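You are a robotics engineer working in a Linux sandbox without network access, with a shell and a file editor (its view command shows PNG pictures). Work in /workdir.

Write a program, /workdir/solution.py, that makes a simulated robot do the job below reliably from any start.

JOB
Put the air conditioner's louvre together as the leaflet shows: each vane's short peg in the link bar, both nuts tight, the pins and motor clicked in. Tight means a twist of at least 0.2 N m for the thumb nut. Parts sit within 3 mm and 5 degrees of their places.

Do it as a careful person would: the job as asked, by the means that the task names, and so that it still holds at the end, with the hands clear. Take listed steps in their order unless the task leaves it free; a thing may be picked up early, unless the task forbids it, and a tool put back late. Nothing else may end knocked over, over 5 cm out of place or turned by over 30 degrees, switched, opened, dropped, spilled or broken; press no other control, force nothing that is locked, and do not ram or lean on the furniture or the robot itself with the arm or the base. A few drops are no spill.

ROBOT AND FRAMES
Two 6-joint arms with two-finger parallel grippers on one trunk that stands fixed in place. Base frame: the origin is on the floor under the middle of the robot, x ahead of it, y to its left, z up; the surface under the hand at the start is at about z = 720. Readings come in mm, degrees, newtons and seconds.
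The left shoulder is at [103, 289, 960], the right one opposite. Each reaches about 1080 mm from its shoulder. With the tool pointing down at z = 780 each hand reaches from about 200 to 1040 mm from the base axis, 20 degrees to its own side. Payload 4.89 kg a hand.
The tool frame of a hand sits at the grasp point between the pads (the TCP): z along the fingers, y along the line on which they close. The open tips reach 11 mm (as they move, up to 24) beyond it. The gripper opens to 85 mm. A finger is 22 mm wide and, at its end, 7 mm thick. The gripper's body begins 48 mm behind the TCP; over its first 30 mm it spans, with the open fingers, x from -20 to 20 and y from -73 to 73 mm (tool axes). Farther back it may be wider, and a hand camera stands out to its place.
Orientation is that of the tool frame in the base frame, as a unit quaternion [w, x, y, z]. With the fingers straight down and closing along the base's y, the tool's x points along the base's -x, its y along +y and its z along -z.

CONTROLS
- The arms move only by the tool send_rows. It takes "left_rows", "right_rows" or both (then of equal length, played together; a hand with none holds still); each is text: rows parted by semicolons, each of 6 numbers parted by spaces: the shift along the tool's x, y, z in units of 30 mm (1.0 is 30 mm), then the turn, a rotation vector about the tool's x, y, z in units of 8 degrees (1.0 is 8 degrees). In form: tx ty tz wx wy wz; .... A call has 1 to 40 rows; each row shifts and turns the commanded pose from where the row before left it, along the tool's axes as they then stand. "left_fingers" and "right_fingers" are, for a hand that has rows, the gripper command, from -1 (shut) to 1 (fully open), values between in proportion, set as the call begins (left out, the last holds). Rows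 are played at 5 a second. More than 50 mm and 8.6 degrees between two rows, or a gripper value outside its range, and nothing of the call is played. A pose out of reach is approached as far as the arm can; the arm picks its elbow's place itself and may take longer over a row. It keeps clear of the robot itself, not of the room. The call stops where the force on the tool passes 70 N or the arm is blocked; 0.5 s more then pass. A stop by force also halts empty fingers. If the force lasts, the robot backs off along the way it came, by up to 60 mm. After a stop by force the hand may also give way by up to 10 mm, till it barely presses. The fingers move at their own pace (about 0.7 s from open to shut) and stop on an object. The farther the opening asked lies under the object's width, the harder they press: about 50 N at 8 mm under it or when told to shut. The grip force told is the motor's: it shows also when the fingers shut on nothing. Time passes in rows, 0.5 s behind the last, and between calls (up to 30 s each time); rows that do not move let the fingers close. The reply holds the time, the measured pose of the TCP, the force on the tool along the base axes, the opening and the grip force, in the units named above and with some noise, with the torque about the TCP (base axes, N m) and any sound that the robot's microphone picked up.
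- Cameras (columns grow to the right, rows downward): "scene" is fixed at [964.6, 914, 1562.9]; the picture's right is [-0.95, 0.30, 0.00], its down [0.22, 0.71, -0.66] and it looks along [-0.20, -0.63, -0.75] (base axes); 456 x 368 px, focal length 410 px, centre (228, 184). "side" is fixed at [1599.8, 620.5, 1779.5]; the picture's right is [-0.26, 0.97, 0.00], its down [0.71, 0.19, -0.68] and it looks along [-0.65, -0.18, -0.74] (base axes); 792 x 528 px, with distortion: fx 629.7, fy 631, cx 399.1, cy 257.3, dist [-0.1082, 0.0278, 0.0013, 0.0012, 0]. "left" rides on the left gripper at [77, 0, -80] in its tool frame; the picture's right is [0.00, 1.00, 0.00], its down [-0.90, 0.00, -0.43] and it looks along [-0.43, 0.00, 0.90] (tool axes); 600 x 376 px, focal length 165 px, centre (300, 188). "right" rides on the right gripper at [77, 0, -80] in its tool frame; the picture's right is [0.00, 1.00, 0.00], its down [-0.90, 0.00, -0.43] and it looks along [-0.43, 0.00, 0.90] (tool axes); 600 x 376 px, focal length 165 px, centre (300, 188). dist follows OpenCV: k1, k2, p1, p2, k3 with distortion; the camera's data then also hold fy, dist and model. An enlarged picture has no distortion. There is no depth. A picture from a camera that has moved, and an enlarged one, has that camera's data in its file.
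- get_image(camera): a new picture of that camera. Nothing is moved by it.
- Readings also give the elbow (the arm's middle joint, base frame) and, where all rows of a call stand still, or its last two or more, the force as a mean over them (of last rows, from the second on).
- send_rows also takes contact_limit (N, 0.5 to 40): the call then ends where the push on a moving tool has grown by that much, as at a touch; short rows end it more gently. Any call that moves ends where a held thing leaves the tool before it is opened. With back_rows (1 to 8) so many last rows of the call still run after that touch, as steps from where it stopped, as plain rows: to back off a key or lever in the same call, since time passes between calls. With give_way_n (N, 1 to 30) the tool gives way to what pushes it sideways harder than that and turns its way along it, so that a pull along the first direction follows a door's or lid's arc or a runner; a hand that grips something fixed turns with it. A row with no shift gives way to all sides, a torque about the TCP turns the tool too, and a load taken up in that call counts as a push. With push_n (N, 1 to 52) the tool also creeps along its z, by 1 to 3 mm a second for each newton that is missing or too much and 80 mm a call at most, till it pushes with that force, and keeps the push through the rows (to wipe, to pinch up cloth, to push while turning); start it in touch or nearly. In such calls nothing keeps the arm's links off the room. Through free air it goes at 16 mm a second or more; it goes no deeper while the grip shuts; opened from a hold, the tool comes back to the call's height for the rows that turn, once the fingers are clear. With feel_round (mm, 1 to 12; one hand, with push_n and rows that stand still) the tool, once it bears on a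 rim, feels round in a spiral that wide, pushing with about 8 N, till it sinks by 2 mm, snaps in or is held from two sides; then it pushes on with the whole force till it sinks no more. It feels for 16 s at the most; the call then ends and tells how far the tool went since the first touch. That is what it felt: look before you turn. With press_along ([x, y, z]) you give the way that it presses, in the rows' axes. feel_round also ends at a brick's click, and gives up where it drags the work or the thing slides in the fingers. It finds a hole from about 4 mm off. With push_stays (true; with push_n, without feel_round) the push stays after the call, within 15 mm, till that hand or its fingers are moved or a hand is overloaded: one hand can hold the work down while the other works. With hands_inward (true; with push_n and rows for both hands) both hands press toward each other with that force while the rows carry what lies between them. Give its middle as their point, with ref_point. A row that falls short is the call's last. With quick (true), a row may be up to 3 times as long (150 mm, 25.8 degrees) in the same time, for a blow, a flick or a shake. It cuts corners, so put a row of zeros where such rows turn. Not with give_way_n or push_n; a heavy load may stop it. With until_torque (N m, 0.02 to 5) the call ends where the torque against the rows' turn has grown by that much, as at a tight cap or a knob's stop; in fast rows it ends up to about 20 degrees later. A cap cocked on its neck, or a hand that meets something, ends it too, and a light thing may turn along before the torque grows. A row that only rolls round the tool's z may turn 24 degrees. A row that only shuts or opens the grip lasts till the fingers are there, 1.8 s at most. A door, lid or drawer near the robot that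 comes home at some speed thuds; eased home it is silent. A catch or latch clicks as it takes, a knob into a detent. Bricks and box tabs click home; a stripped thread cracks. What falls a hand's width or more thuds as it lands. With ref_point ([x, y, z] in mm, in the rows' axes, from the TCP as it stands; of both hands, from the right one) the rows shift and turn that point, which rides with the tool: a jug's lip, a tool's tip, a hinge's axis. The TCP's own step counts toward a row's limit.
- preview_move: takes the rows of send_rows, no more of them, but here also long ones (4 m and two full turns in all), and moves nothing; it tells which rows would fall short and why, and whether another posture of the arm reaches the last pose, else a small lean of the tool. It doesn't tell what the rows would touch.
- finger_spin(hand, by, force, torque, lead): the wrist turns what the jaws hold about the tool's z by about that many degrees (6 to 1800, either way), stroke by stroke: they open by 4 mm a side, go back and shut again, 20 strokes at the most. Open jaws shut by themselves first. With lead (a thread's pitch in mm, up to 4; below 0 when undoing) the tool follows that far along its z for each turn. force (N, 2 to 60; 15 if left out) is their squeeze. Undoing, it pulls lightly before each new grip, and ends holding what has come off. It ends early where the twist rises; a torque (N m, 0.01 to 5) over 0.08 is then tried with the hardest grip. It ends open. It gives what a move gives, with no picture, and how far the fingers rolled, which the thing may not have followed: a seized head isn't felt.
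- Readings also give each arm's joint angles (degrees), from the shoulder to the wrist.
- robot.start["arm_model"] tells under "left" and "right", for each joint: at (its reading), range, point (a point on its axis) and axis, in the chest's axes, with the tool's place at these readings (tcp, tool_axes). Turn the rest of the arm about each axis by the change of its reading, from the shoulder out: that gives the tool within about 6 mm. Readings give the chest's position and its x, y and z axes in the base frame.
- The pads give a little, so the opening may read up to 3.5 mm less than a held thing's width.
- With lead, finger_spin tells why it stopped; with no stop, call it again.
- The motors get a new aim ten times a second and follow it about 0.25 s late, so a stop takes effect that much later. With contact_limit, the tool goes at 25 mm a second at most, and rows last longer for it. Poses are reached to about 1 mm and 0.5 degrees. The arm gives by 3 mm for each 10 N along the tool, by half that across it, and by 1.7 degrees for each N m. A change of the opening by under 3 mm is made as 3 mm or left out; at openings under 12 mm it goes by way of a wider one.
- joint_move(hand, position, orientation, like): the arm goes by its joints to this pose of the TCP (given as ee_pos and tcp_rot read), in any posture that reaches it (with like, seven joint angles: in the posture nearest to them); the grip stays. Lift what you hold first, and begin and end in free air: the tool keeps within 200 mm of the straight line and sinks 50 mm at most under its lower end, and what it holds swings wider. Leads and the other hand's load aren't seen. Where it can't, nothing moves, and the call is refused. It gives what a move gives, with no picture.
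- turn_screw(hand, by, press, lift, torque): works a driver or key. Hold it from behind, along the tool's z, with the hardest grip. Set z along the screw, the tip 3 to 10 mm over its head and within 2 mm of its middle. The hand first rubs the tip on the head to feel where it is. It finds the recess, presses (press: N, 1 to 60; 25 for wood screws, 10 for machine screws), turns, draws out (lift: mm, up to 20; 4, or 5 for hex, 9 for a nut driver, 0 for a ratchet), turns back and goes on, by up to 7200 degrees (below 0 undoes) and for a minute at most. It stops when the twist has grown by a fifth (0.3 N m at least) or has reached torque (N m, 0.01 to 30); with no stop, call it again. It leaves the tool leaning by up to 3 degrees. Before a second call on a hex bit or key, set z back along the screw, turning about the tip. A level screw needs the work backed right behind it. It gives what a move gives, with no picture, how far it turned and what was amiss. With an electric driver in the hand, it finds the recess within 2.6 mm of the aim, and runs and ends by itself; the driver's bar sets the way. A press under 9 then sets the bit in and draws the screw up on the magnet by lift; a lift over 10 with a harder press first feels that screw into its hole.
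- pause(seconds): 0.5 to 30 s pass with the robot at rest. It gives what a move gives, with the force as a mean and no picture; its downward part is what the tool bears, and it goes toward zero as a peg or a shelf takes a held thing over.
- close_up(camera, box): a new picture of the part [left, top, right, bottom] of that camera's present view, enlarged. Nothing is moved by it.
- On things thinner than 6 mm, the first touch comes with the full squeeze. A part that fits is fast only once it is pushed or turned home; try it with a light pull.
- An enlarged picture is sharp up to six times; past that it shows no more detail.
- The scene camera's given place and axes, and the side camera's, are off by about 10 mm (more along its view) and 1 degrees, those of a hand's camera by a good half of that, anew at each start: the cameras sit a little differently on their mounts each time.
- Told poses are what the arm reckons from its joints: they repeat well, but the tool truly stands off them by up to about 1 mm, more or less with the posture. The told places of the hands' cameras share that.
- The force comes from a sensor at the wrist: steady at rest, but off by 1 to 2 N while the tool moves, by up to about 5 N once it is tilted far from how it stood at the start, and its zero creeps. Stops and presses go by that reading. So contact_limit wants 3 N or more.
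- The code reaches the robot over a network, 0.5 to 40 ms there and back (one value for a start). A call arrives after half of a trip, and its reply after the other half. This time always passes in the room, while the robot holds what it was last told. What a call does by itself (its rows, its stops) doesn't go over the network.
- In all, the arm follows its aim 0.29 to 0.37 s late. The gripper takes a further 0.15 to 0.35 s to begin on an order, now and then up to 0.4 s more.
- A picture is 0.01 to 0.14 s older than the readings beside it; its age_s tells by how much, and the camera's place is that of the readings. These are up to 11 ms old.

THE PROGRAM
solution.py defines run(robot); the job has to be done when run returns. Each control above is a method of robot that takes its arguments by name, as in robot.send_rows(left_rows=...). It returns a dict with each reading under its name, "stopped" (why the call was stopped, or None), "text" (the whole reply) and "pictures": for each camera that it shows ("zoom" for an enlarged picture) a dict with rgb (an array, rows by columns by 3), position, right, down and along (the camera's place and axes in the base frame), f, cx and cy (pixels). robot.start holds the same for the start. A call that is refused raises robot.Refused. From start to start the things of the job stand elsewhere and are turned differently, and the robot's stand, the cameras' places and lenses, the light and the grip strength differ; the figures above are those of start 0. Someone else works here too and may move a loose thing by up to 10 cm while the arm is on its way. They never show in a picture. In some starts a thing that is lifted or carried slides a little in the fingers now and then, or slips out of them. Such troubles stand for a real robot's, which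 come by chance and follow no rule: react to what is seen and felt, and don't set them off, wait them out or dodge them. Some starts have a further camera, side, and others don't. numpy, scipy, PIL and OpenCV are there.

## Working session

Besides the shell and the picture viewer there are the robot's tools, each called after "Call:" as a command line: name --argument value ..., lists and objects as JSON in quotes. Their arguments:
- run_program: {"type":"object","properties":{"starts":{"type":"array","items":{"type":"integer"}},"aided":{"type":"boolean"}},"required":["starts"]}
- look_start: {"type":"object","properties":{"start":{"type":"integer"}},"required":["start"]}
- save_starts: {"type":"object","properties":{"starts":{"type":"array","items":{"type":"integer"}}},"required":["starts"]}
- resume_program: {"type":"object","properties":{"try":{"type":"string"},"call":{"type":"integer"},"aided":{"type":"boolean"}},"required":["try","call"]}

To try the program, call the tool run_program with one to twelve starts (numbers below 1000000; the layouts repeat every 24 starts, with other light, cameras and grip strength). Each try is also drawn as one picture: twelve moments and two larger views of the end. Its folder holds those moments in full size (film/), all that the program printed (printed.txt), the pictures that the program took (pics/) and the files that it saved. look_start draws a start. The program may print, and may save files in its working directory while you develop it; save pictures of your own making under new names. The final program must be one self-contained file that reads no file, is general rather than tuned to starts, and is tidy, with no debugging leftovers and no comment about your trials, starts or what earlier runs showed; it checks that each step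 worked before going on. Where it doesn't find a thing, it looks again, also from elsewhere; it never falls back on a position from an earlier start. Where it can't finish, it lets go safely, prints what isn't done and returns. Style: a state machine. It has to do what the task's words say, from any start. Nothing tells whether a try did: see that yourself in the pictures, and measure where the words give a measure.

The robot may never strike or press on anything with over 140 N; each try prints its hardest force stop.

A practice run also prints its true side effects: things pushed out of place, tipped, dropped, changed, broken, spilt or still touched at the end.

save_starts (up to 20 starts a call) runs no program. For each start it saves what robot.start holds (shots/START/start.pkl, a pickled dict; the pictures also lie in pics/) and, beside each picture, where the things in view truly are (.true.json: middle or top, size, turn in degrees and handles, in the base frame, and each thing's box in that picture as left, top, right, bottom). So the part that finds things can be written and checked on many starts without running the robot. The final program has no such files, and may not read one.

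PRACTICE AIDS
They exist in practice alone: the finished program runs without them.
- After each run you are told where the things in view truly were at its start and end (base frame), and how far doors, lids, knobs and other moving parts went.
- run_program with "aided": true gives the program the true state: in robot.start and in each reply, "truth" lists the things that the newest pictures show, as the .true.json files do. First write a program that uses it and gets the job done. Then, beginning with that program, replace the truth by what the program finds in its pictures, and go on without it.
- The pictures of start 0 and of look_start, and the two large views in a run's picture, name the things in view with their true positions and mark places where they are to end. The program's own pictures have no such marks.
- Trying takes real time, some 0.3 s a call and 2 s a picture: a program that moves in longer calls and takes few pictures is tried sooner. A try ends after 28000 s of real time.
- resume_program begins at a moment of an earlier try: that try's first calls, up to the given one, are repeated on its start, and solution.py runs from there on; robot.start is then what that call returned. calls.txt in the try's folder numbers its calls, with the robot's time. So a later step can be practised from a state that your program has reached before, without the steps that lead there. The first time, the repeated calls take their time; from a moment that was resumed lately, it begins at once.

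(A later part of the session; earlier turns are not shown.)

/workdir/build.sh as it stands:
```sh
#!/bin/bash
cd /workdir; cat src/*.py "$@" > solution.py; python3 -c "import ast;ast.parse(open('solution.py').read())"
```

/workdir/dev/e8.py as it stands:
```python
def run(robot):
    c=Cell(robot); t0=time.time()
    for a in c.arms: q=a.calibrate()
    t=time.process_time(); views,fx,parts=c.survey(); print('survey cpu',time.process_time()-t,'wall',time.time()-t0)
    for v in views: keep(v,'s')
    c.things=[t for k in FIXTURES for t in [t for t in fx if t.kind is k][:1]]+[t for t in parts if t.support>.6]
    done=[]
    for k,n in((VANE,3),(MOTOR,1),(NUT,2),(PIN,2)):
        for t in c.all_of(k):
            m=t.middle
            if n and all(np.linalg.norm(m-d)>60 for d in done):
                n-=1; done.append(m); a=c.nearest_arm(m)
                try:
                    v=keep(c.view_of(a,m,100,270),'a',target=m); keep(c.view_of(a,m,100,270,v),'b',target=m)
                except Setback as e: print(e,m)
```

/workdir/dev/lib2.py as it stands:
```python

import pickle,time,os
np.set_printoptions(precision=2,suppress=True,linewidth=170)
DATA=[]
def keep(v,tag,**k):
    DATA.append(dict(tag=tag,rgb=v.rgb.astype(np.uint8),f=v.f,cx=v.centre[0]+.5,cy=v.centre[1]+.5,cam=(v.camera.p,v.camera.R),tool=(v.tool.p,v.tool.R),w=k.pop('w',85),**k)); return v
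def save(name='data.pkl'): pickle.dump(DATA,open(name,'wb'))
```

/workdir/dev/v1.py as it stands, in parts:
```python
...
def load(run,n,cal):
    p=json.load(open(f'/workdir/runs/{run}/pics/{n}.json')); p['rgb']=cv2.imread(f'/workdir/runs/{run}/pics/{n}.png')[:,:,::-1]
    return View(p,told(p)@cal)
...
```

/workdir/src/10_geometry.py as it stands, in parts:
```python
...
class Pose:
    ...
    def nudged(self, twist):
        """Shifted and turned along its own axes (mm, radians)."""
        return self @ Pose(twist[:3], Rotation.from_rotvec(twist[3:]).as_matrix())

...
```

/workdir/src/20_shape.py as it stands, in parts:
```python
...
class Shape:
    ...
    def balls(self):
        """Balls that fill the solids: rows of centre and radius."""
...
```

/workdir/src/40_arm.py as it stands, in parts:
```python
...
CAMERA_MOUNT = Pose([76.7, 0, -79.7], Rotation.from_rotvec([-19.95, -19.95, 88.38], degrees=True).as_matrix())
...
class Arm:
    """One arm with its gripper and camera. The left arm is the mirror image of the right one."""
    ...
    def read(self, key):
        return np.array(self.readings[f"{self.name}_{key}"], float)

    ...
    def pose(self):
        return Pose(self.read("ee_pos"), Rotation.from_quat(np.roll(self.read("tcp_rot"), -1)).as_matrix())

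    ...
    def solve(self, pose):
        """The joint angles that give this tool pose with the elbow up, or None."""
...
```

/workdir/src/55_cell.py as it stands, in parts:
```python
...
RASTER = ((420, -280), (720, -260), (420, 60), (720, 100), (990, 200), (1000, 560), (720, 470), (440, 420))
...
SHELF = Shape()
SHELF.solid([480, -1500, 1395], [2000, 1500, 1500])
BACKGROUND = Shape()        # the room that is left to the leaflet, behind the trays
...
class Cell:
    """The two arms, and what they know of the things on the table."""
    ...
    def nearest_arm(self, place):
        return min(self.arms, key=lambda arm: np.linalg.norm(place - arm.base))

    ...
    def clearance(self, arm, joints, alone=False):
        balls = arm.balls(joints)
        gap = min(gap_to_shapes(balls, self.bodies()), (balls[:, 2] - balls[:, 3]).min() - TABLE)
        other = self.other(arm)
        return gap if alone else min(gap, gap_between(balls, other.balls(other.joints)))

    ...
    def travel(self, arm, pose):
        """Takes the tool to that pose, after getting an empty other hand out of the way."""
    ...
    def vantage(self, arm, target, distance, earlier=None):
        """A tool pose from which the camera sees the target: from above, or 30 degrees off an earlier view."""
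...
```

Call:
run_program --starts '[36,37,38,39,40,41,42,43,44,45,46,47]'

```text
start 36: the program crashed; ended at 4 s after 7 calls; force stops 0; side effects: none; picture: runs/011_start36/film.png
truly, at the start (base frame, mm): louvre frame middle [771.0, 234.0, 805.0], turned 142.0 degrees; link bar middle [536.0, -8.0, 748.0], turned -47.0 degrees; louvre vane middle [1090.0, 421.0, 733.0], turned 45.0 degrees; louvre vane middle [948.0, 423.0, 740.0], turned 129.0 degrees; louvre vane middle [854.0, 444.0, 730.0], turned 115.0 degrees; louvre vane middle [1000.0, 360.0, 743.0], turned 139.0 degrees; louvre vane middle [856.0, 513.0, 733.0], turned 135.0 degrees; louvre vane middle [979.0, 530.0, 732.0], turned 48.0 degrees; louvre vane middle [1074.0, 379.0, 742.0], turned 103.0 degrees; top rail middle [584.0, 37.0, 741.0], turned -47.0 degrees; thumb nut middle [486.0, -146.0, 734.0], turned 38.0 degrees; thumb nut middle [397.0, -46.0, 734.0], turned -5.0 degrees; pivot pin middle [367.0, 39.0, 731.0], turned -59.0 degrees; pivot pin middle [516.0, -35.0, 731.0], turned -170.0 degrees; pivot pin middle [397.0, 100.0, 727.0], turned 154.0 degrees; pivot pin middle [436.0, 147.0, 727.0], turned 129.0 degrees
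truly, at the end (base frame, mm): louvre frame middle [771.0, 234.0, 805.0], turned 142.0 degrees; link bar middle [536.0, -8.0, 748.0], turned -47.0 degrees; louvre vane middle [1090.0, 421.0, 733.0], turned 45.0 degrees; louvre vane middle [948.0, 423.0, 740.0], turned 129.0 degrees; louvre vane middle [854.0, 444.0, 730.0], turned 115.0 degrees; louvre vane middle [1000.0, 360.0, 743.0], turned 139.0 degrees; louvre vane middle [856.0, 513.0, 733.0], turned 135.0 degrees; louvre vane middle [979.0, 530.0, 732.0], turned 48.0 degrees; louvre vane middle [1074.0, 379.0, 742.0], turned 103.0 degrees; top rail middle [584.0, 37.0, 741.0], turned -47.0 degrees; thumb nut middle [486.0, -146.0, 734.0], turned 38.0 degrees; thumb nut middle [397.0, -46.0, 734.0], turned -5.0 degrees; pivot pin middle [367.0, 39.0, 731.0], turned -59.0 degrees; pivot pin middle [516.0, -35.0, 731.0], turned -170.0 degrees; pivot pin middle [397.0, 100.0, 727.0], turned 154.0 degrees; pivot pin middle [436.0, 147.0, 727.0], turned 129.0 degrees
Traceback (most recent call last):
  File "solution.py", line 1075, in run
    t=time.process_time(); views,fx,parts=c.survey(); print('survey cpu',time.process_time()-t,'wall',time.time()-t0)
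                                          ~~~~~~~~^^
  File "solution.py", line 1059, in survey
    views = [self.view_of(self.nearest_arm(place), place, 225, 400) for place in places]
             ~~~~~~~~~~~~^^^^^^^^^^^^^^^^^^^^^^^^^^^^^^^^^^^^^^^^^^
  File "solution.py", line 1050, in view_of
    self.travel(arm, self.vantage(arm, target, distance, earlier))
    ~~~~~~~~~~~^^^^^^^^^^^^^^^^^^^^^^^^^^^^^^^^^^^^^^^^^^^^^^^^^^^
  File "solution.py", line 1026, in travel
    self.go(arm, joints)
    ~~~~~~~^^^^^^^^^^^^^
  File "solution.py", line 1011, in go
    raise Setback(f"the {arm.name} arm has no clear way")
<run_path>.Setback: the right arm has no clear way

start 37: the program crashed; ended at 5 s after 7 calls; force stops 0; side effects: none; picture: runs/011_start37/film.png
truly, at the start (base frame, mm): louvre frame middle [716.0, 180.0, 805.0], turned 136.0 degrees; link bar middle [467.0, -151.0, 740.0], turned -48.0 degrees; louvre vane middle [1004.0, 515.0, 733.0], turned 45.0 degrees; louvre vane middle [975.0, 335.0, 741.0], turned 112.0 degrees; louvre vane middle [930.0, 352.0, 739.0], turned 29.0 degrees; louvre vane middle [790.0, 421.0, 733.0], turned -135.0 degrees; louvre vane middle [822.0, 346.0, 729.0], turned 48.0 degrees; louvre vane middle [836.0, 463.0, 730.0], turned -88.0 degrees; louvre vane middle [908.0, 530.0, 730.0], turned 102.0 degrees; top rail middle [569.0, 25.0, 741.0], turned -45.0 degrees; thumb nut middle [343.0, 47.0, 732.0], turned 144.0 degrees; thumb nut middle [366.0, -2.0, 734.0], turned 22.0 degrees; pivot pin middle [394.0, 52.0, 731.0], turned 12.0 degrees; pivot pin middle [588.0, 80.0, 727.0], turned 11.0 degrees; pivot pin middle [349.0, -43.0, 734.0], turned -32.0 degrees; pivot pin middle [414.0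, 114.0, 727.0], turned -122.0 degrees
truly, at the end (base frame, mm): louvre frame middle [716.0, 180.0, 805.0], turned 136.0 degrees; link bar middle [467.0, -151.0, 740.0], turned -48.0 degrees; louvre vane middle [1004.0, 515.0, 733.0], turned 45.0 degrees; louvre vane middle [975.0, 335.0, 741.0], turned 112.0 degrees; louvre vane middle [930.0, 352.0, 739.0], turned 29.0 degrees; louvre vane middle [790.0, 421.0, 733.0], turned -135.0 degrees; louvre vane middle [822.0, 346.0, 729.0], turned 48.0 degrees; louvre vane middle [836.0, 463.0, 730.0], turned -88.0 degrees; louvre vane middle [908.0, 530.0, 730.0], turned 102.0 degrees; top rail middle [569.0, 25.0, 741.0], turned -45.0 degrees; thumb nut middle [343.0, 47.0, 732.0], turned 144.0 degrees; thumb nut middle [366.0, -2.0, 734.0], turned 22.0 degrees; pivot pin middle [394.0, 52.0, 731.0], turned 12.0 degrees; pivot pin middle [588.0, 80.0, 727.0], turned 11.0 degrees; pivot pin middle [349.0, -43.0, 734.0], turned -32.0 degrees; pivot pin middle [414.0, 114.0, 727.0], turned -122.0 degrees
Traceback (most recent call last):
  File "solution.py", line 1075, in run
    t=time.process_time(); views,fx,parts=c.survey(); print('survey cpu',time.process_time()-t,'wall',time.time()-t0)
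                                          ~~~~~~~~^^
  File "solution.py", line 1059, in survey
    views = [self.view_of(self.nearest_arm(place), place, 225, 400) for place in places]
             ~~~~~~~~~~~~^^^^^^^^^^^^^^^^^^^^^^^^^^^^^^^^^^^^^^^^^^
  File "solution.py", line 1050, in view_of
    self.travel(arm, self.vantage(arm, target, distance, earlier))
    ~~~~~~~~~~~^^^^^^^^^^^^^^^^^^^^^^^^^^^^^^^^^^^^^^^^^^^^^^^^^^^
  File "solution.py", line 1026, in travel
    self.go(arm, joints)
    ~~~~~~~^^^^^^^^^^^^^
  File "solution.py", line 1011, in go
    raise Setback(f"the {arm.name} arm has no clear way")
<run_path>.Setback: the right arm has no clear way

start 38: the program crashed; ended at 5 s after 7 calls; force stops 0; side effects: none; picture: runs/011_start38/film.png
truly, at the start (base frame, mm): louvre frame middle [693.0, 239.0, 805.0], turned -105.0 degrees; link bar middle [549.0, -51.0, 748.0], turned -48.0 degrees; louvre vane middle [1039.0, 455.0, 733.0], turned 41.0 degrees; louvre vane middle [917.0, 367.0, 730.0], turned 106.0 degrees; louvre vane middle [797.0, 361.0, 732.0], turned -138.0 degrees; louvre vane middle [872.0, 475.0, 730.0], turned -23.0 degrees; louvre vane middle [1091.0, 336.0, 733.0], turned -48.0 degrees; louvre vane middle [873.0, 312.0, 734.0], turned -139.0 degrees; louvre vane middle [988.0, 536.0, 734.0], turned 42.0 degrees; top rail middle [569.0, 25.0, 741.0], turned -45.0 degrees; thumb nut middle [442.0, 56.0, 734.0], turned -70.0 degrees; thumb nut middle [445.0, -22.0, 734.0], turned 127.0 degrees; pivot pin middle [402.0, -48.0, 731.0], turned 80.0 degrees; pivot pin middle [506.0, -81.0, 741.0], turned -45.0 degrees; pivot pin middle [347.0, 56.0, 727.0], turned 50.0 degrees; pivot pin middle [408.0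, 121.0, 727.0], turned -92.0 degrees
truly, at the end (base frame, mm): louvre frame middle [693.0, 239.0, 805.0], turned -105.0 degrees; link bar middle [549.0, -51.0, 748.0], turned -48.0 degrees; louvre vane middle [1039.0, 455.0, 733.0], turned 41.0 degrees; louvre vane middle [917.0, 367.0, 730.0], turned 106.0 degrees; louvre vane middle [797.0, 361.0, 732.0], turned -138.0 degrees; louvre vane middle [872.0, 475.0, 730.0], turned -23.0 degrees; louvre vane middle [1091.0, 336.0, 733.0], turned -48.0 degrees; louvre vane middle [873.0, 312.0, 734.0], turned -139.0 degrees; louvre vane middle [988.0, 536.0, 734.0], turned 42.0 degrees; top rail middle [569.0, 25.0, 741.0], turned -45.0 degrees; thumb nut middle [442.0, 56.0, 734.0], turned -70.0 degrees; thumb nut middle [445.0, -22.0, 734.0], turned 127.0 degrees; pivot pin middle [402.0, -48.0, 731.0], turned 80.0 degrees; pivot pin middle [506.0, -81.0, 741.0], turned -45.0 degrees; pivot pin middle [347.0, 56.0, 727.0], turned 50.0 degrees; pivot pin middle [408.0, 121.0, 727.0], turned -92.0 degrees
Traceback (most recent call last):
  File "solution.py", line 1075, in run
    t=time.process_time(); views,fx,parts=c.survey(); print('survey cpu',time.process_time()-t,'wall',time.time()-t0)
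                                          ~~~~~~~~^^
  File "solution.py", line 1059, in survey
    views = [self.view_of(self.nearest_arm(place), place, 225, 400) for place in places]
             ~~~~~~~~~~~~^^^^^^^^^^^^^^^^^^^^^^^^^^^^^^^^^^^^^^^^^^
  File "solution.py", line 1050, in view_of
    self.travel(arm, self.vantage(arm, target, distance, earlier))
    ~~~~~~~~~~~^^^^^^^^^^^^^^^^^^^^^^^^^^^^^^^^^^^^^^^^^^^^^^^^^^^
  File "solution.py", line 1026, in travel
    self.go(arm, joints)
    ~~~~~~~^^^^^^^^^^^^^
  File "solution.py", line 1011, in go
    raise Setback(f"the {arm.name} arm has no clear way")
<run_path>.Setback: the right arm has no clear way

start 39: the program crashed; ended at 5 s after 7 calls; force stops 0; side effects: none; picture: runs/011_start39/film.png
truly, at the start (base frame, mm): louvre frame middle [745.0, 212.0, 805.0], turned 142.0 degrees; link bar middle [536.0, 4.0, 748.0], turned -37.0 degrees; louvre vane middle [915.0, 336.0, 733.0], turned -139.0 degrees; louvre vane middle [931.0, 379.0, 737.0], turned 17.0 degrees; louvre vane middle [1059.0, 489.0, 733.0], turned 33.0 degrees; louvre vane middle [831.0, 468.0, 737.0], turned -36.0 degrees; louvre vane middle [926.0, 543.0, 733.0], turned -132.0 degrees; louvre vane middle [898.0, 278.0, 726.0], turned -147.0 degrees; louvre vane middle [819.0, 453.0, 733.0], turned 144.0 degrees; top rail middle [575.0, 56.0, 741.0], turned -37.0 degrees; thumb nut middle [460.0, -17.0, 734.0], turned 113.0 degrees; thumb nut middle [423.0, -139.0, 730.0], turned -119.0 degrees; pivot pin middle [385.0, -76.0, 727.0], turned -45.0 degrees; pivot pin middle [491.0, -114.0, 731.0], turned 57.0 degrees; pivot pin middle [566.0, -60.0, 731.0], turned 46.0 degrees; pivot pin middle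 [331.0, -34.0, 727.0], turned -97.0 degrees
truly, at the end (base frame, mm): louvre frame middle [745.0, 212.0, 805.0], turned 142.0 degrees; link bar middle [536.0, 4.0, 748.0], turned -37.0 degrees; louvre vane middle [915.0, 336.0, 733.0], turned -139.0 degrees; louvre vane middle [931.0, 379.0, 737.0], turned 17.0 degrees; louvre vane middle [1059.0, 489.0, 733.0], turned 33.0 degrees; louvre vane middle [831.0, 468.0, 737.0], turned -36.0 degrees; louvre vane middle [926.0, 543.0, 733.0], turned -132.0 degrees; louvre vane middle [898.0, 278.0, 726.0], turned -147.0 degrees; louvre vane middle [819.0, 453.0, 733.0], turned 144.0 degrees; top rail middle [575.0, 56.0, 741.0], turned -37.0 degrees; thumb nut middle [460.0, -17.0, 734.0], turned 113.0 degrees; thumb nut middle [423.0, -139.0, 730.0], turned -119.0 degrees; pivot pin middle [385.0, -76.0, 727.0], turned -45.0 degrees; pivot pin middle [491.0, -114.0, 731.0], turned 57.0 degrees; pivot pin middle [566.0, -60.0, 731.0], turned 46.0 degrees; pivot pin middle [331.0, -34.0, 727.0], turned -97.0 degrees
Traceback (most recent call last):
  File "solution.py", line 1075, in run
    t=time.process_time(); views,fx,parts=c.survey(); print('survey cpu',time.process_time()-t,'wall',time.time()-t0)
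                                          ~~~~~~~~^^
  File "solution.py", line 1059, in survey
    views = [self.view_of(self.nearest_arm(place), place, 225, 400) for place in places]
             ~~~~~~~~~~~~^^^^^^^^^^^^^^^^^^^^^^^^^^^^^^^^^^^^^^^^^^
  File "solution.py", line 1050, in view_of
    self.travel(arm, self.vantage(arm, target, distance, earlier))
    ~~~~~~~~~~~^^^^^^^^^^^^^^^^^^^^^^^^^^^^^^^^^^^^^^^^^^^^^^^^^^^
  File "solution.py", line 1026, in travel
    self.go(arm, joints)
    ~~~~~~~^^^^^^^^^^^^^
  File "solution.py", line 1011, in go
    raise Setback(f"the {arm.name} arm has no clear way")
<run_path>.Setback: the right arm has no clear way

start 40: the program crashed; ended at 5 s after 7 calls; force stops 0; side effects: none; picture: runs/011_start40/film.png
truly, at the start (base frame, mm): louvre frame middle [734.0, 179.0, 805.0], turned 57.0 degrees; link bar middle [523.0, -21.0, 748.0], turned -45.0 degrees; louvre vane middle [868.0, 353.0, 732.0], turned -146.0 degrees; louvre vane middle [865.0, 503.0, 731.0], turned 130.0 degrees; louvre vane middle [1043.0, 401.0, 733.0], turned 46.0 degrees; louvre vane middle [961.0, 527.0, 732.0], turned 39.0 degrees; louvre vane middle [796.0, 397.0, 734.0], turned -132.0 degrees; louvre vane middle [866.0, 371.0, 742.0], turned -146.0 degrees; louvre vane middle [1072.0, 453.0, 734.0], turned 48.0 degrees; top rail middle [569.0, 25.0, 741.0], turned -45.0 degrees; thumb nut middle [305.0, 24.0, 730.0], turned 178.0 degrees; thumb nut middle [421.0, 4.0, 734.0], turned -87.0 degrees; pivot pin middle [460.0, -106.0, 731.0], turned -41.0 degrees; pivot pin middle [362.0, 42.0, 734.0], turned -72.0 degrees; pivot pin middle [478.0, -147.0, 731.0], turned -37.0 degrees; pivot pin middle [418.0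, -54.0, 731.0], turned -158.0 degrees
truly, at the end (base frame, mm): louvre frame middle [734.0, 179.0, 805.0], turned 57.0 degrees; link bar middle [523.0, -21.0, 748.0], turned -45.0 degrees; louvre vane middle [868.0, 353.0, 732.0], turned -146.0 degrees; louvre vane middle [865.0, 503.0, 731.0], turned 130.0 degrees; louvre vane middle [1043.0, 401.0, 733.0], turned 46.0 degrees; louvre vane middle [961.0, 527.0, 732.0], turned 39.0 degrees; louvre vane middle [796.0, 397.0, 734.0], turned -132.0 degrees; louvre vane middle [866.0, 371.0, 742.0], turned -146.0 degrees; louvre vane middle [1072.0, 453.0, 734.0], turned 48.0 degrees; top rail middle [569.0, 25.0, 741.0], turned -45.0 degrees; thumb nut middle [305.0, 24.0, 730.0], turned 178.0 degrees; thumb nut middle [421.0, 4.0, 734.0], turned -87.0 degrees; pivot pin middle [460.0, -106.0, 731.0], turned -41.0 degrees; pivot pin middle [362.0, 42.0, 734.0], turned -72.0 degrees; pivot pin middle [478.0, -147.0, 731.0], turned -37.0 degrees; pivot pin middle [418.0, -54.0, 731.0], turned -158.0 degrees
Traceback (most recent call last):
  File "solution.py", line 1075, in run
    t=time.process_time(); views,fx,parts=c.survey(); print('survey cpu',time.process_time()-t,'wall',time.time()-t0)
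                                          ~~~~~~~~^^
  File "solution.py", line 1059, in survey
    views = [self.view_of(self.nearest_arm(place), place, 225, 400) for place in places]
             ~~~~~~~~~~~~^^^^^^^^^^^^^^^^^^^^^^^^^^^^^^^^^^^^^^^^^^
  File "solution.py", line 1050, in view_of
    self.travel(arm, self.vantage(arm, target, distance, earlier))
    ~~~~~~~~~~~^^^^^^^^^^^^^^^^^^^^^^^^^^^^^^^^^^^^^^^^^^^^^^^^^^^
  File "solution.py", line 1026, in travel
    self.go(arm, joints)
    ~~~~~~~^^^^^^^^^^^^^
  File "solution.py", line 1011, in go
    raise Setback(f"the {arm.name} arm has no clear way")
<run_path>.Setback: the right arm has no clear way

start 41: the program crashed; ended at 4 s after 7 calls; force stops 0; side effects: none; picture: runs/011_start41/film.png
truly, at the start (base frame, mm): louvre frame middle [722.0, 177.0, 805.0], turned -51.0 degrees; link bar middle [504.0, -21.0, 748.0], turned -46.0 degrees; louvre vane middle [1075.0, 319.0, 733.0], turned -38.0 degrees; louvre vane middle [894.0, 497.0, 730.0], turned 176.0 degrees; louvre vane middle [1018.0, 539.0, 733.0], turned -128.0 degrees; louvre vane middle [1039.0, 476.0, 733.0], turned 52.0 degrees; louvre vane middle [860.0, 391.0, 736.0], turned -144.0 degrees; louvre vane middle [896.0, 334.0, 733.0], turned -126.0 degrees; louvre vane middle [793.0, 455.0, 734.0], turned 143.0 degrees; top rail middle [569.0, 25.0, 741.0], turned -45.0 degrees; thumb nut middle [332.0, 36.0, 732.0], turned -168.0 degrees; thumb nut middle [406.0, 110.0, 732.0], turned 65.0 degrees; pivot pin middle [381.0, -54.0, 731.0], turned 55.0 degrees; pivot pin middle [619.0, 37.0, 733.0], turned 24.0 degrees; pivot pin middle [648.0, 9.0, 733.0], turned 53.0 degrees; pivot pin middle [389.0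, 54.0, 731.0], turned 131.0 degrees
truly, at the end (base frame, mm): louvre frame middle [722.0, 177.0, 805.0], turned -51.0 degrees; link bar middle [504.0, -21.0, 748.0], turned -46.0 degrees; louvre vane middle [1075.0, 319.0, 733.0], turned -38.0 degrees; louvre vane middle [894.0, 497.0, 730.0], turned 176.0 degrees; louvre vane middle [1018.0, 539.0, 733.0], turned -128.0 degrees; louvre vane middle [1039.0, 476.0, 733.0], turned 52.0 degrees; louvre vane middle [860.0, 391.0, 736.0], turned -144.0 degrees; louvre vane middle [896.0, 334.0, 733.0], turned -126.0 degrees; louvre vane middle [793.0, 455.0, 734.0], turned 143.0 degrees; top rail middle [569.0, 25.0, 741.0], turned -45.0 degrees; thumb nut middle [332.0, 36.0, 732.0], turned -168.0 degrees; thumb nut middle [406.0, 110.0, 732.0], turned 65.0 degrees; pivot pin middle [381.0, -54.0, 731.0], turned 55.0 degrees; pivot pin middle [619.0, 37.0, 733.0], turned 24.0 degrees; pivot pin middle [648.0, 9.0, 733.0], turned 53.0 degrees; pivot pin middle [389.0, 54.0, 731.0], turned 131.0 degrees
Traceback (most recent call last):
  File "solution.py", line 1075, in run
    t=time.process_time(); views,fx,parts=c.survey(); print('survey cpu',time.process_time()-t,'wall',time.time()-t0)
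                                          ~~~~~~~~^^
  File "solution.py", line 1059, in survey
    views = [self.view_of(self.nearest_arm(place), place, 225, 400) for place in places]
             ~~~~~~~~~~~~^^^^^^^^^^^^^^^^^^^^^^^^^^^^^^^^^^^^^^^^^^
  File "solution.py", line 1050, in view_of
    self.travel(arm, self.vantage(arm, target, distance, earlier))
    ~~~~~~~~~~~^^^^^^^^^^^^^^^^^^^^^^^^^^^^^^^^^^^^^^^^^^^^^^^^^^^
  File "solution.py", line 1026, in travel
    self.go(arm, joints)
    ~~~~~~~^^^^^^^^^^^^^
  File "solution.py", line 1011, in go
    raise Setback(f"the {arm.name} arm has no clear way")
<run_path>.Setback: the right arm has no clear way

start 42: the program crashed; ended at 5 s after 7 calls; force stops 0; side effects: none; picture: runs/011_start42/film.png
truly, at the start (base frame, mm): louvre frame middle [800.0, 106.0, 805.0], turned 118.0 degrees; link bar middle [587.0, -85.0, 748.0], turned -45.0 degrees; louvre vane middle [929.0, 327.0, 740.0], turned 117.0 degrees; louvre vane middle [1113.0, 379.0, 734.0], turned 7.0 degrees; louvre vane middle [963.0, 273.0, 736.0], turned 171.0 degrees; louvre vane middle [848.0, 338.0, 734.0], turned 104.0 degrees; louvre vane middle [872.0, 266.0, 729.0], turned 37.0 degrees; louvre vane middle [945.0, 428.0, 734.0], turned 175.0 degrees; louvre vane middle [1056.0, 362.0, 733.0], turned -26.0 degrees; top rail middle [633.0, -39.0, 741.0], turned -45.0 degrees; thumb nut middle [518.0, -63.0, 734.0], turned -146.0 degrees; thumb nut middle [435.0, -151.0, 732.0], turned 72.0 degrees; pivot pin middle [718.0, -48.0, 727.0], turned -27.0 degrees; pivot pin middle [385.0, -95.0, 732.0], turned -141.0 degrees; pivot pin middle [475.0, -165.0, 734.0], turned 44.0 degrees; pivot pin middle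 [426.0, -74.0, 731.0], turned -121.0 degrees
truly, at the end (base frame, mm): louvre frame middle [800.0, 106.0, 805.0], turned 118.0 degrees; link bar middle [587.0, -85.0, 748.0], turned -45.0 degrees; louvre vane middle [929.0, 327.0, 740.0], turned 117.0 degrees; louvre vane middle [1113.0, 379.0, 734.0], turned 7.0 degrees; louvre vane middle [963.0, 273.0, 736.0], turned 171.0 degrees; louvre vane middle [848.0, 338.0, 734.0], turned 104.0 degrees; louvre vane middle [872.0, 266.0, 729.0], turned 37.0 degrees; louvre vane middle [945.0, 428.0, 734.0], turned 175.0 degrees; louvre vane middle [1056.0, 362.0, 733.0], turned -26.0 degrees; top rail middle [633.0, -39.0, 741.0], turned -45.0 degrees; thumb nut middle [518.0, -63.0, 734.0], turned -146.0 degrees; thumb nut middle [435.0, -151.0, 732.0], turned 72.0 degrees; pivot pin middle [718.0, -48.0, 727.0], turned -27.0 degrees; pivot pin middle [385.0, -95.0, 732.0], turned -141.0 degrees; pivot pin middle [475.0, -165.0, 734.0], turned 44.0 degrees; pivot pin middle [426.0, -74.0, 731.0], turned -121.0 degrees
Traceback (most recent call last):
  File "solution.py", line 1075, in run
    t=time.process_time(); views,fx,parts=c.survey(); print('survey cpu',time.process_time()-t,'wall',time.time()-t0)
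                                          ~~~~~~~~^^
  File "solution.py", line 1059, in survey
    views = [self.view_of(self.nearest_arm(place), place, 225, 400) for place in places]
             ~~~~~~~~~~~~^^^^^^^^^^^^^^^^^^^^^^^^^^^^^^^^^^^^^^^^^^
  File "solution.py", line 1050, in view_of
    self.travel(arm, self.vantage(arm, target, distance, earlier))
    ~~~~~~~~~~~^^^^^^^^^^^^^^^^^^^^^^^^^^^^^^^^^^^^^^^^^^^^^^^^^^^
  File "solution.py", line 1026, in travel
    self.go(arm, joints)
    ~~~~~~~^^^^^^^^^^^^^
  File "solution.py", line 1011, in go
    raise Setback(f"the {arm.name} arm has no clear way")
<run_path>.Setback: the right arm has no clear way

start 43: the program crashed; ended at 4 s after 7 calls; force stops 0; side effects: none; picture: runs/011_start43/film.png
truly, at the start (base frame, mm): louvre frame middle [677.0, 229.0, 805.0], turned -49.0 degrees; link bar middle [536.0, 38.0, 748.0], turned 136.0 degrees; louvre vane middle [728.0, 510.0, 724.0], turned -45.0 degrees; louvre vane middle [951.0, 348.0, 733.0], turned 45.0 degrees; louvre vane middle [957.0, 642.0, 734.0], turned 45.0 degrees; louvre vane middle [1016.0, 528.0, 730.0], turned 17.0 degrees; louvre vane middle [1093.0, 513.0, 734.0], turned 45.0 degrees; louvre vane middle [851.0, 532.0, 730.0], turned 177.0 degrees; louvre vane middle [1065.0, 388.0, 733.0], turned -45.0 degrees; top rail middle [569.0, 77.0, 741.0], turned -45.0 degrees; thumb nut middle [377.0, 93.0, 734.0], turned -146.0 degrees; thumb nut middle [419.0, 52.0, 734.0], turned 116.0 degrees; pivot pin middle [451.0, -49.0, 731.0], turned 127.0 degrees; pivot pin middle [319.0, 25.0, 733.0], turned -130.0 degrees; pivot pin middle [423.0, -51.0, 731.0], turned 23.0 degrees; pivot pin middle [362.0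, -2.0, 734.0], turned 6.0 degrees
truly, at the end (base frame, mm): louvre frame middle [677.0, 229.0, 805.0], turned -49.0 degrees; link bar middle [536.0, 38.0, 748.0], turned 136.0 degrees; louvre vane middle [728.0, 510.0, 724.0], turned -45.0 degrees; louvre vane middle [951.0, 348.0, 733.0], turned 45.0 degrees; louvre vane middle [957.0, 642.0, 734.0], turned 45.0 degrees; louvre vane middle [1016.0, 528.0, 730.0], turned 17.0 degrees; louvre vane middle [1093.0, 513.0, 734.0], turned 45.0 degrees; louvre vane middle [851.0, 532.0, 730.0], turned 177.0 degrees; louvre vane middle [1065.0, 388.0, 733.0], turned -45.0 degrees; top rail middle [569.0, 77.0, 741.0], turned -45.0 degrees; thumb nut middle [377.0, 93.0, 734.0], turned -146.0 degrees; thumb nut middle [419.0, 52.0, 734.0], turned 116.0 degrees; pivot pin middle [451.0, -49.0, 731.0], turned 127.0 degrees; pivot pin middle [319.0, 25.0, 733.0], turned -130.0 degrees; pivot pin middle [423.0, -51.0, 731.0], turned 23.0 degrees; pivot pin middle [362.0, -2.0, 734.0], turned 6.0 degrees
Traceback (most recent call last):
  File "solution.py", line 1075, in run
    t=time.process_time(); views,fx,parts=c.survey(); print('survey cpu',time.process_time()-t,'wall',time.time()-t0)
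                                          ~~~~~~~~^^
  File "solution.py", line 1059, in survey
    views = [self.view_of(self.nearest_arm(place), place, 225, 400) for place in places]
             ~~~~~~~~~~~~^^^^^^^^^^^^^^^^^^^^^^^^^^^^^^^^^^^^^^^^^^
  File "solution.py", line 1050, in view_of
    self.travel(arm, self.vantage(arm, target, distance, earlier))
    ~~~~~~~~~~~^^^^^^^^^^^^^^^^^^^^^^^^^^^^^^^^^^^^^^^^^^^^^^^^^^^
  File "solution.py", line 1026, in travel
    self.go(arm, joints)
    ~~~~~~~^^^^^^^^^^^^^
  File "solution.py", line 1011, in go
    raise Setback(f"the {arm.name} arm has no clear way")
<run_path>.Setback: the right arm has no clear way

start 44: the program crashed; ended at 4 s after 7 calls; force stops 0; side effects: none; picture: runs/011_start44/film.png
truly, at the start (base frame, mm): louvre frame middle [723.0, 179.0, 805.0], turned -166.0 degrees; link bar middle [523.0, -21.0, 748.0], turned -45.0 degrees; louvre vane middle [904.0, 545.0, 733.0], turned 135.0 degrees; louvre vane middle [783.0, 463.0, 734.0], turned 134.0 degrees; louvre vane middle [891.0, 331.0, 733.0], turned -135.0 degrees; louvre vane middle [1012.0, 446.0, 734.0], turned -62.0 degrees; louvre vane middle [1006.0, 544.0, 733.0], turned -135.0 degrees; louvre vane middle [867.0, 450.0, 730.0], turned -38.0 degrees; louvre vane middle [1018.0, 342.0, 730.0], turned 143.0 degrees; top rail middle [569.0, 25.0, 741.0], turned -45.0 degrees; thumb nut middle [547.0, -99.0, 734.0], turned 115.0 degrees; thumb nut middle [436.0, 149.0, 730.0], turned -4.0 degrees; pivot pin middle [330.0, 42.0, 727.0], turned 83.0 degrees; pivot pin middle [389.0, 99.0, 727.0], turned -155.0 degrees; pivot pin middle [460.0, -15.0, 731.0], turned 106.0 degrees; pivot pin middle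 [459.0, -140.0, 731.0], turned 38.0 degrees
truly, at the end (base frame, mm): louvre frame middle [723.0, 179.0, 805.0], turned -166.0 degrees; link bar middle [523.0, -21.0, 748.0], turned -45.0 degrees; louvre vane middle [904.0, 545.0, 733.0], turned 135.0 degrees; louvre vane middle [783.0, 463.0, 734.0], turned 134.0 degrees; louvre vane middle [891.0, 331.0, 733.0], turned -135.0 degrees; louvre vane middle [1012.0, 446.0, 734.0], turned -62.0 degrees; louvre vane middle [1006.0, 544.0, 733.0], turned -135.0 degrees; louvre vane middle [867.0, 450.0, 730.0], turned -38.0 degrees; louvre vane middle [1018.0, 342.0, 730.0], turned 143.0 degrees; top rail middle [569.0, 25.0, 741.0], turned -45.0 degrees; thumb nut middle [547.0, -99.0, 734.0], turned 115.0 degrees; thumb nut middle [436.0, 149.0, 730.0], turned -4.0 degrees; pivot pin middle [330.0, 42.0, 727.0], turned 83.0 degrees; pivot pin middle [389.0, 99.0, 727.0], turned -155.0 degrees; pivot pin middle [460.0, -15.0, 731.0], turned 106.0 degrees; pivot pin middle [459.0, -140.0, 731.0], turned 38.0 degrees
Traceback (most recent call last):
  File "solution.py", line 1075, in run
    t=time.process_time(); views,fx,parts=c.survey(); print('survey cpu',time.process_time()-t,'wall',time.time()-t0)
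                                          ~~~~~~~~^^
  File "solution.py", line 1059, in survey
    views = [self.view_of(self.nearest_arm(place), place, 225, 400) for place in places]
             ~~~~~~~~~~~~^^^^^^^^^^^^^^^^^^^^^^^^^^^^^^^^^^^^^^^^^^
  File "solution.py", line 1050, in view_of
    self.travel(arm, self.vantage(arm, target, distance, earlier))
    ~~~~~~~~~~~^^^^^^^^^^^^^^^^^^^^^^^^^^^^^^^^^^^^^^^^^^^^^^^^^^^
  File "solution.py", line 1026, in travel
    self.go(arm, joints)
    ~~~~~~~^^^^^^^^^^^^^
  File "solution.py", line 1011, in go
    raise Setback(f"the {arm.name} arm has no clear way")
<run_path>.Setback: the right arm has no clear way

start 45: the program crashed; ended at 5 s after 7 calls; force stops 0; side effects: none; picture: runs/011_start45/film.png
truly, at the start (base frame, mm): louvre frame middle [735.0, 197.0, 805.0], turned 106.0 degrees; link bar middle [523.0, -21.0, 748.0], turned -45.0 degrees; louvre vane middle [810.0, 412.0, 733.0], turned -135.0 degrees; louvre vane middle [968.0, 554.0, 734.0], turned 45.0 degrees; louvre vane middle [1027.0, 523.0, 733.0], turned -135.0 degrees; louvre vane middle [904.0, 306.0, 734.0], turned -135.0 degrees; louvre vane middle [1082.0, 442.0, 733.0], turned 40.0 degrees; louvre vane middle [853.0, 510.0, 733.0], turned 135.0 degrees; louvre vane middle [1091.0, 332.0, 734.0], turned -45.0 degrees; top rail middle [569.0, 25.0, 741.0], turned -45.0 degrees; thumb nut middle [414.0, -131.0, 732.0], turned -41.0 degrees; thumb nut middle [525.0, 141.0, 732.0], turned 84.0 degrees; pivot pin middle [484.0, -130.0, 731.0], turned -6.0 degrees; pivot pin middle [461.0, -19.0, 731.0], turned 53.0 degrees; pivot pin middle [544.0, -120.0, 741.0], turned -45.0 degrees; pivot pin middle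 [363.0, 43.0, 734.0], turned -45.0 degrees
truly, at the end (base frame, mm): louvre frame middle [735.0, 197.0, 805.0], turned 106.0 degrees; link bar middle [523.0, -21.0, 748.0], turned -45.0 degrees; louvre vane middle [810.0, 412.0, 733.0], turned -135.0 degrees; louvre vane middle [968.0, 554.0, 734.0], turned 45.0 degrees; louvre vane middle [1027.0, 523.0, 733.0], turned -135.0 degrees; louvre vane middle [904.0, 306.0, 734.0], turned -135.0 degrees; louvre vane middle [1082.0, 442.0, 733.0], turned 40.0 degrees; louvre vane middle [853.0, 510.0, 733.0], turned 135.0 degrees; louvre vane middle [1091.0, 332.0, 734.0], turned -45.0 degrees; top rail middle [569.0, 25.0, 741.0], turned -45.0 degrees; thumb nut middle [414.0, -131.0, 732.0], turned -41.0 degrees; thumb nut middle [525.0, 141.0, 732.0], turned 84.0 degrees; pivot pin middle [484.0, -130.0, 731.0], turned -6.0 degrees; pivot pin middle [461.0, -19.0, 731.0], turned 53.0 degrees; pivot pin middle [544.0, -120.0, 741.0], turned -45.0 degrees; pivot pin middle [363.0, 43.0, 734.0], turned -45.0 degrees
Traceback (most recent call last):
  File "solution.py", line 1075, in run
    t=time.process_time(); views,fx,parts=c.survey(); print('survey cpu',time.process_time()-t,'wall',time.time()-t0)
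                                          ~~~~~~~~^^
  File "solution.py", line 1059, in survey
    views = [self.view_of(self.nearest_arm(place), place, 225, 400) for place in places]
             ~~~~~~~~~~~~^^^^^^^^^^^^^^^^^^^^^^^^^^^^^^^^^^^^^^^^^^
  File "solution.py", line 1050, in view_of
    self.travel(arm, self.vantage(arm, target, distance, earlier))
    ~~~~~~~~~~~^^^^^^^^^^^^^^^^^^^^^^^^^^^^^^^^^^^^^^^^^^^^^^^^^^^
  File "solution.py", line 1026, in travel
    self.go(arm, joints)
    ~~~~~~~^^^^^^^^^^^^^
  File "solution.py", line 1011, in go
    raise Setback(f"the {arm.name} arm has no clear way")
<run_path>.Setback: the right arm has no clear way

start 46: the program crashed; ended at 5 s after 7 calls; force stops 0; side effects: none; picture: runs/011_start46/film.png
truly, at the start (base frame, mm): louvre frame middle [725.0, 166.0, 805.0], turned -73.0 degrees; link bar middle [523.0, -21.0, 748.0], turned -45.0 degrees; louvre vane middle [791.0, 376.0, 732.0], turned 45.0 degrees; louvre vane middle [926.0, 382.0, 735.0], turned -153.0 degrees; louvre vane middle [1085.0, 463.0, 733.0], turned -135.0 degrees; louvre vane middle [866.0, 511.0, 733.0], turned 104.0 degrees; louvre vane middle [1032.0, 521.0, 733.0], turned -135.0 degrees; louvre vane middle [816.0, 485.0, 734.0], turned 134.0 degrees; louvre vane middle [871.0, 328.0, 734.0], turned -135.0 degrees; top rail middle [569.0, 25.0, 741.0], turned -45.0 degrees; thumb nut middle [422.0, 26.0, 734.0], turned 109.0 degrees; thumb nut middle [349.0, 64.0, 730.0], turned 35.0 degrees; pivot pin middle [480.0, -13.0, 731.0], turned -47.0 degrees; pivot pin middle [381.0, 94.0, 727.0], turned 105.0 degrees; pivot pin middle [428.0, 85.0, 731.0], turned 76.0 degrees; pivot pin middle [375.0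, -18.0, 731.0], turned -2.0 degrees
truly, at the end (base frame, mm): louvre frame middle [725.0, 166.0, 805.0], turned -73.0 degrees; link bar middle [523.0, -21.0, 748.0], turned -45.0 degrees; louvre vane middle [791.0, 376.0, 732.0], turned 45.0 degrees; louvre vane middle [926.0, 382.0, 735.0], turned -153.0 degrees; louvre vane middle [1085.0, 463.0, 733.0], turned -135.0 degrees; louvre vane middle [866.0, 511.0, 733.0], turned 104.0 degrees; louvre vane middle [1032.0, 521.0, 733.0], turned -135.0 degrees; louvre vane middle [816.0, 485.0, 734.0], turned 134.0 degrees; louvre vane middle [871.0, 328.0, 734.0], turned -135.0 degrees; top rail middle [569.0, 25.0, 741.0], turned -45.0 degrees; thumb nut middle [422.0, 26.0, 734.0], turned 109.0 degrees; thumb nut middle [349.0, 64.0, 730.0], turned 35.0 degrees; pivot pin middle [480.0, -13.0, 731.0], turned -47.0 degrees; pivot pin middle [381.0, 94.0, 727.0], turned 105.0 degrees; pivot pin middle [428.0, 85.0, 731.0], turned 76.0 degrees; pivot pin middle [375.0, -18.0, 731.0], turned -2.0 degrees
Traceback (most recent call last):
  File "solution.py", line 1075, in run
    t=time.process_time(); views,fx,parts=c.survey(); print('survey cpu',time.process_time()-t,'wall',time.time()-t0)
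                                          ~~~~~~~~^^
  File "solution.py", line 1059, in survey
    views = [self.view_of(self.nearest_arm(place), place, 225, 400) for place in places]
             ~~~~~~~~~~~~^^^^^^^^^^^^^^^^^^^^^^^^^^^^^^^^^^^^^^^^^^
  File "solution.py", line 1050, in view_of
    self.travel(arm, self.vantage(arm, target, distance, earlier))
    ~~~~~~~~~~~^^^^^^^^^^^^^^^^^^^^^^^^^^^^^^^^^^^^^^^^^^^^^^^^^^^
  File "solution.py", line 1026, in travel
    self.go(arm, joints)
    ~~~~~~~^^^^^^^^^^^^^
  File "solution.py", line 1011, in go
    raise Setback(f"the {arm.name} arm has no clear way")
<run_path>.Setback: the right arm has no clear way

start 47: the program crashed; ended at 5 s after 7 calls; force stops 0; side effects: none; picture: runs/011_start47/film.png
truly, at the start (base frame, mm): louvre frame middle [687.0, 199.0, 805.0], turned 142.0 degrees; link bar middle [534.0, -17.0, 748.0], turned -47.0 degrees; louvre vane middle [1005.0, 312.0, 738.0], turned 13.0 degrees; louvre vane middle [815.0, 279.0, 726.0], turned 91.0 degrees; louvre vane middle [895.0, 534.0, 733.0], turned 132.0 degrees; louvre vane middle [1022.0, 470.0, 733.0], turned 41.0 degrees; louvre vane middle [916.0, 362.0, 730.0], turned -36.0 degrees; louvre vane middle [813.0, 474.0, 733.0], turned 131.0 degrees; louvre vane middle [1016.0, 345.0, 733.0], turned -34.0 degrees; top rail middle [582.0, 27.0, 741.0], turned -47.0 degrees; thumb nut middle [409.0, 41.0, 734.0], turned -47.0 degrees; thumb nut middle [365.0, -80.0, 730.0], turned 125.0 degrees; pivot pin middle [312.0, -1.0, 727.0], turned -152.0 degrees; pivot pin middle [426.0, 87.0, 731.0], turned -17.0 degrees; pivot pin middle [443.0, -88.0, 731.0], turned 81.0 degrees; pivot pin middle [333.0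, 32.0, 727.0], turned 153.0 degrees
truly, at the end (base frame, mm): louvre frame middle [687.0, 199.0, 805.0], turned 142.0 degrees; link bar middle [534.0, -17.0, 748.0], turned -47.0 degrees; louvre vane middle [1005.0, 312.0, 738.0], turned 13.0 degrees; louvre vane middle [815.0, 279.0, 726.0], turned 91.0 degrees; louvre vane middle [895.0, 534.0, 733.0], turned 132.0 degrees; louvre vane middle [1022.0, 470.0, 733.0], turned 41.0 degrees; louvre vane middle [916.0, 362.0, 730.0], turned -36.0 degrees; louvre vane middle [813.0, 474.0, 733.0], turned 131.0 degrees; louvre vane middle [1016.0, 345.0, 733.0], turned -34.0 degrees; top rail middle [582.0, 27.0, 741.0], turned -47.0 degrees; thumb nut middle [409.0, 41.0, 734.0], turned -47.0 degrees; thumb nut middle [365.0, -80.0, 730.0], turned 125.0 degrees; pivot pin middle [312.0, -1.0, 727.0], turned -152.0 degrees; pivot pin middle [426.0, 87.0, 731.0], turned -17.0 degrees; pivot pin middle [443.0, -88.0, 731.0], turned 81.0 degrees; pivot pin middle [333.0, 32.0, 727.0], turned 153.0 degrees
Traceback (most recent call last):
  File "solution.py", line 1075, in run
    t=time.process_time(); views,fx,parts=c.survey(); print('survey cpu',time.process_time()-t,'wall',time.time()-t0)
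                                          ~~~~~~~~^^
  File "solution.py", line 1059, in survey
    views = [self.view_of(self.nearest_arm(place), place, 225, 400) for place in places]
             ~~~~~~~~~~~~^^^^^^^^^^^^^^^^^^^^^^^^^^^^^^^^^^^^^^^^^^
  File "solution.py", line 1050, in view_of
    self.travel(arm, self.vantage(arm, target, distance, earlier))
    ~~~~~~~~~~~^^^^^^^^^^^^^^^^^^^^^^^^^^^^^^^^^^^^^^^^^^^^^^^^^^^
  File "solution.py", line 1026, in travel
    self.go(arm, joints)
    ~~~~~~~^^^^^^^^^^^^^
  File "solution.py", line 1011, in go
    raise Setback(f"the {arm.name} arm has no clear way")
<run_path>.Setback: the right arm has no clear way
```

```bash
cd /workdir && cat > dev/mock.py <<'E'
class Mock:
    def __init__(s,n=0):
        s.start={k:v for k,v in pickle.load(open(f'/workdir/shots/{n%24}/start.pkl','rb')).items() if k!='pictures'}; s.rd=dict(s.start); s.rows=0; s.calls=0
        s.arms={h:Arm(None,h,s.rd) for h in('left','right')}
    class Refused(Exception): pass
    def send_rows(s,**k):
        s.calls+=1
        for h,a in s.arms.items():
            if h+'_rows' in k:
                P=a.pose; q=a.joints
                for r in k[h+'_rows'].split(';'):
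                    t=np.array(r.split(),float); s.rows+=1
                    assert np.linalg.norm(t[:3])*30<50 and (np.linalg.norm(t[3:])*8<8.6 or (np.linalg.norm(t[3:5])<1e-3 and abs(t[5])*8<=24)),t
                    P=P.nudged(t*np.repeat([30,np.radians(8)],3)); q1=a.solve(P)
                    if q1 is not None: q=q1
                    else: print('   mock: no ik on the way',h,q)
                s.rd[h+'_ee_pos']=P.p; s.rd[h+'_tcp_rot']=np.roll(Rotation.from_matrix(P.R).as_quat(),1); s.rd[h+'_joint angles']=np.insert(q,2,0)
                if h+'_fingers' in k: s.rd[h+'_grip_width']=(k[h+'_fingers']+1)*42.5
        return dict(s.rd,stopped=None,text='')
    def close_up(s,camera,box):
        c=s.arms[camera].pose@CAMERA_MOUNT; z=600/(box[2]-box[0])
        return dict(pictures=dict(zoom=dict(rgb=np.full((376,600,3),100,np.uint8),f=165.2*z,cx=(300-box[0])*z,cy=(188-box[1])*z,along=c.z,down=c.y)))
E
cat > /tmp/a.py <<'E'
exec(open('/workdir/dev/base.py').read()); exec(open('/workdir/dev/mock.py').read())
r=Mock(); c=Cell(r)
for s in range(3):
  c.surveys=s; side=-1 if s==2 else 1
  for x,y in RASTER:
    p=np.array([x,y*side,736.]); a=c.nearest_arm(p); t=time.time(); r0=r.rows
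    P=c.vantage(a,p,400); q=a.solve(P); b=a.balls(q)
    print(a.name,p,P.p,q,'top %.0f'%(b[:,2]+b[:,3])[b[:,0]+b[:,3]>480].max(initial=0),'cl %.0f %.0f'%(c.clearance(a,q),c.clearance(a,a.joints)),end=' ')
    try: c.travel(a,P)
    except Setback as e: print(e,end='')
    print(r.rows-r0,'%.2f'%(time.time()-t))
E
python3 /tmp/a.py
```

```text
right [ 420. -280.  736.] [ 482.59 -280.   1044.8 ] [  0.74  -2.34 104.82  93.04  89.88   0.74] top 1342 cl 50 50 13 0.06
right [ 720. -260.  736.] [ 767.94 -300.24 1044.8 ] [-3.1  34.59 57.34 84.35 84.35 36.53] top 1355 cl 42 50 the right arm has no clear way0 0.22
left [420.  60. 736.] [ 482.59   60.   1044.8 ] [24.69 11.85 89.55 92.81 86.07 24.39] top 1358 cl 44 50 19 0.06
left [720. 100. 736.] [ 767.95  140.23 1044.8 ] [ 9.12 40.88 47.23 81.89 82.88 48.73] top 1344 cl 50 44 the left arm has no clear way0 0.20
left [990. 200. 736.] [ 931.19  221.41 1044.8 ] [  3.48  58.48  18.9   86.44  87.33 163.69] top 1342 cl 50 44 the left arm has no clear way0 0.20
left [1000.  560.  736.] [ 937.41  560.   1044.8 ] [-18.57  56.66  22.41  88.02  87.01 161.66] top 1342 cl 50 44 the left arm has no clear way0 0.20
left [720. 470. 736.] [ 782.59  470.   1044.8 ] [-13.85  37.95  51.41  80.2   92.25 -13.68] top 1349 cl 46 44 the left arm has no clear way0 0.20
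left [440. 420. 736.] [ 502.59  420.   1044.8 ] [-16.13  -2.44 105.01  93.5   92.61 -15.93] top 1345 cl 50 44 11 0.05
right [ 420. -280.  736.] [ 472.49 -314.09 1044.8 ] [ -6.47  -6.54 108.91  93.91  85.8   26.22] top 1342 cl 50 50 9 0.05
right [ 720. -260.  736.] [ 738.3  -319.86 1044.8 ] [-6.   26.7  70.58 93.56 81.32 66.72] top 1365 cl 36 50 the right arm has no clear way0 0.23
left [420.  60. 736.] [ 482.12   67.62 1044.8 ] [23.57 10.74 91.01 93.61 85.22 30.22] top 1358 cl 46 50 18 0.06
left [720. 100. 736.] [ 762.69  145.77 1044.8 ] [ 8.55 38.84 50.89 84.35 82.23 55.18] top 1343 cl 50 46 8 0.04
left [990. 200. 736.] [ 937.51  234.09 1044.8 ] [  2.05  61.41  12.9   82.42  85.16 149.39] top 1342 cl 50 50 14 0.05
left [1000.  560.  736.] [ 937.88  552.38 1044.8 ] [-17.74  56.23  23.31  88.82  88.25 169.4 ] top 1342 cl 50 50 9 0.04
left [720. 470. 736.] [ 682.34  519.99 1044.8 ] [-25.04  15.86  87.22 105.05  80.77 102.11] top 1342 cl 50 50 9 0.04
left [440. 420. 736.] [ 421.7   479.86 1044.8 ] [-37.24 -20.35 120.52  96.88  81.15  69.5 ] top 1129 cl 50 50 8 0.04
left [420. 280. 736.] [ 415.64  342.44 1044.8 ] [-16.04 -21.74 121.69  97.97  80.77  77.79] top 1129 cl 50 50 5 0.04
left [720. 260. 736.] [ 694.55  317.18 1044.8 ] [ -6.3   17.16  85.75 105.81  81.01 107.92] top 1350 cl 45 50 8 0.04
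right [420. -60. 736.] [ 463.48 -105.03 1044.8 ] [ 18.6    2.64 101.23  99.78  81.48  64.3 ] top 1342 cl 50 50 20 0.07
right [ 720. -100.  736.] [ 724.36 -162.44 1044.8 ] [ 7.09 28.14 69.51 98.16 80.57 93.13] top 1359 cl 41 50 8 0.04
right [ 990. -200.  736.] [ 938.11 -235.   1044.8 ] [  1.95  61.83  12.03  81.88  85.01 148.3 ] top 1342 cl 50 41 9 0.04
right [1000. -560.  736.] [ 937.75 -553.45 1044.8 ] [-17.86  56.25  23.25  88.75  88.07 168.3 ] top 1342 cl 50 50 9 0.04
right [ 720. -470.  736.] [ 683.21 -520.63 1044.8 ] [-25.08  16.07  86.9  104.78  80.73 101.08] top 1342 cl 50 50 9 0.04
right [ 440. -420.  736.] [ 422.74 -480.16 1044.8 ] [-37.13 -20.06 120.3   96.82  81.2   68.61] top 1129 cl 50 50 8 0.04
```

```bash
cd /workdir && sed -i 's/SHELF.solid(\[480, -1500, 1395\]/SHELF.solid([540, -1500, 1410]/' src/55_cell.py && python3 /tmp/a.py | grep -c "no clear"; cat >> dev/lib2.py <<'E'
def run(robot):
    try: main(robot)
    except Exception as e:
        import traceback; tb=traceback.extract_tb(e.__traceback__); print('CRASH',repr(e),' < '.join(f'{f.name}:{f.lineno}' for f in tb[::-1][:6]))
    finally:
        if DATA: save()
E
sed -i 's/^def run/def main/; s/    save(); print/    print/' dev/e8.py; ./build.sh dev/lib2.py dev/e8.py; head -12 /tmp/ps.log
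```

```text
0
23:59:11
  PID %CPU   RSS COMMAND
    1  0.4 13456 /process_api --firecracker-init --addr 0.0.0.0:2024 --max-ws-buffer-size 32768 --block-local-connection
 1824  0.2     0 [kdamond.0]
 1717  0.0     0 [kworker/0:2-virtio_vsock]
Mem:            3984         332        3456          13         415        3651
23:59:21
  PID %CPU   RSS COMMAND
    1  0.4 13488 /process_api --firecracker-init --addr 0.0.0.0:2024 --max-ws-buffer-size 32768 --block-local-connection
 1824  0.2     0 [kdamond.0]
```

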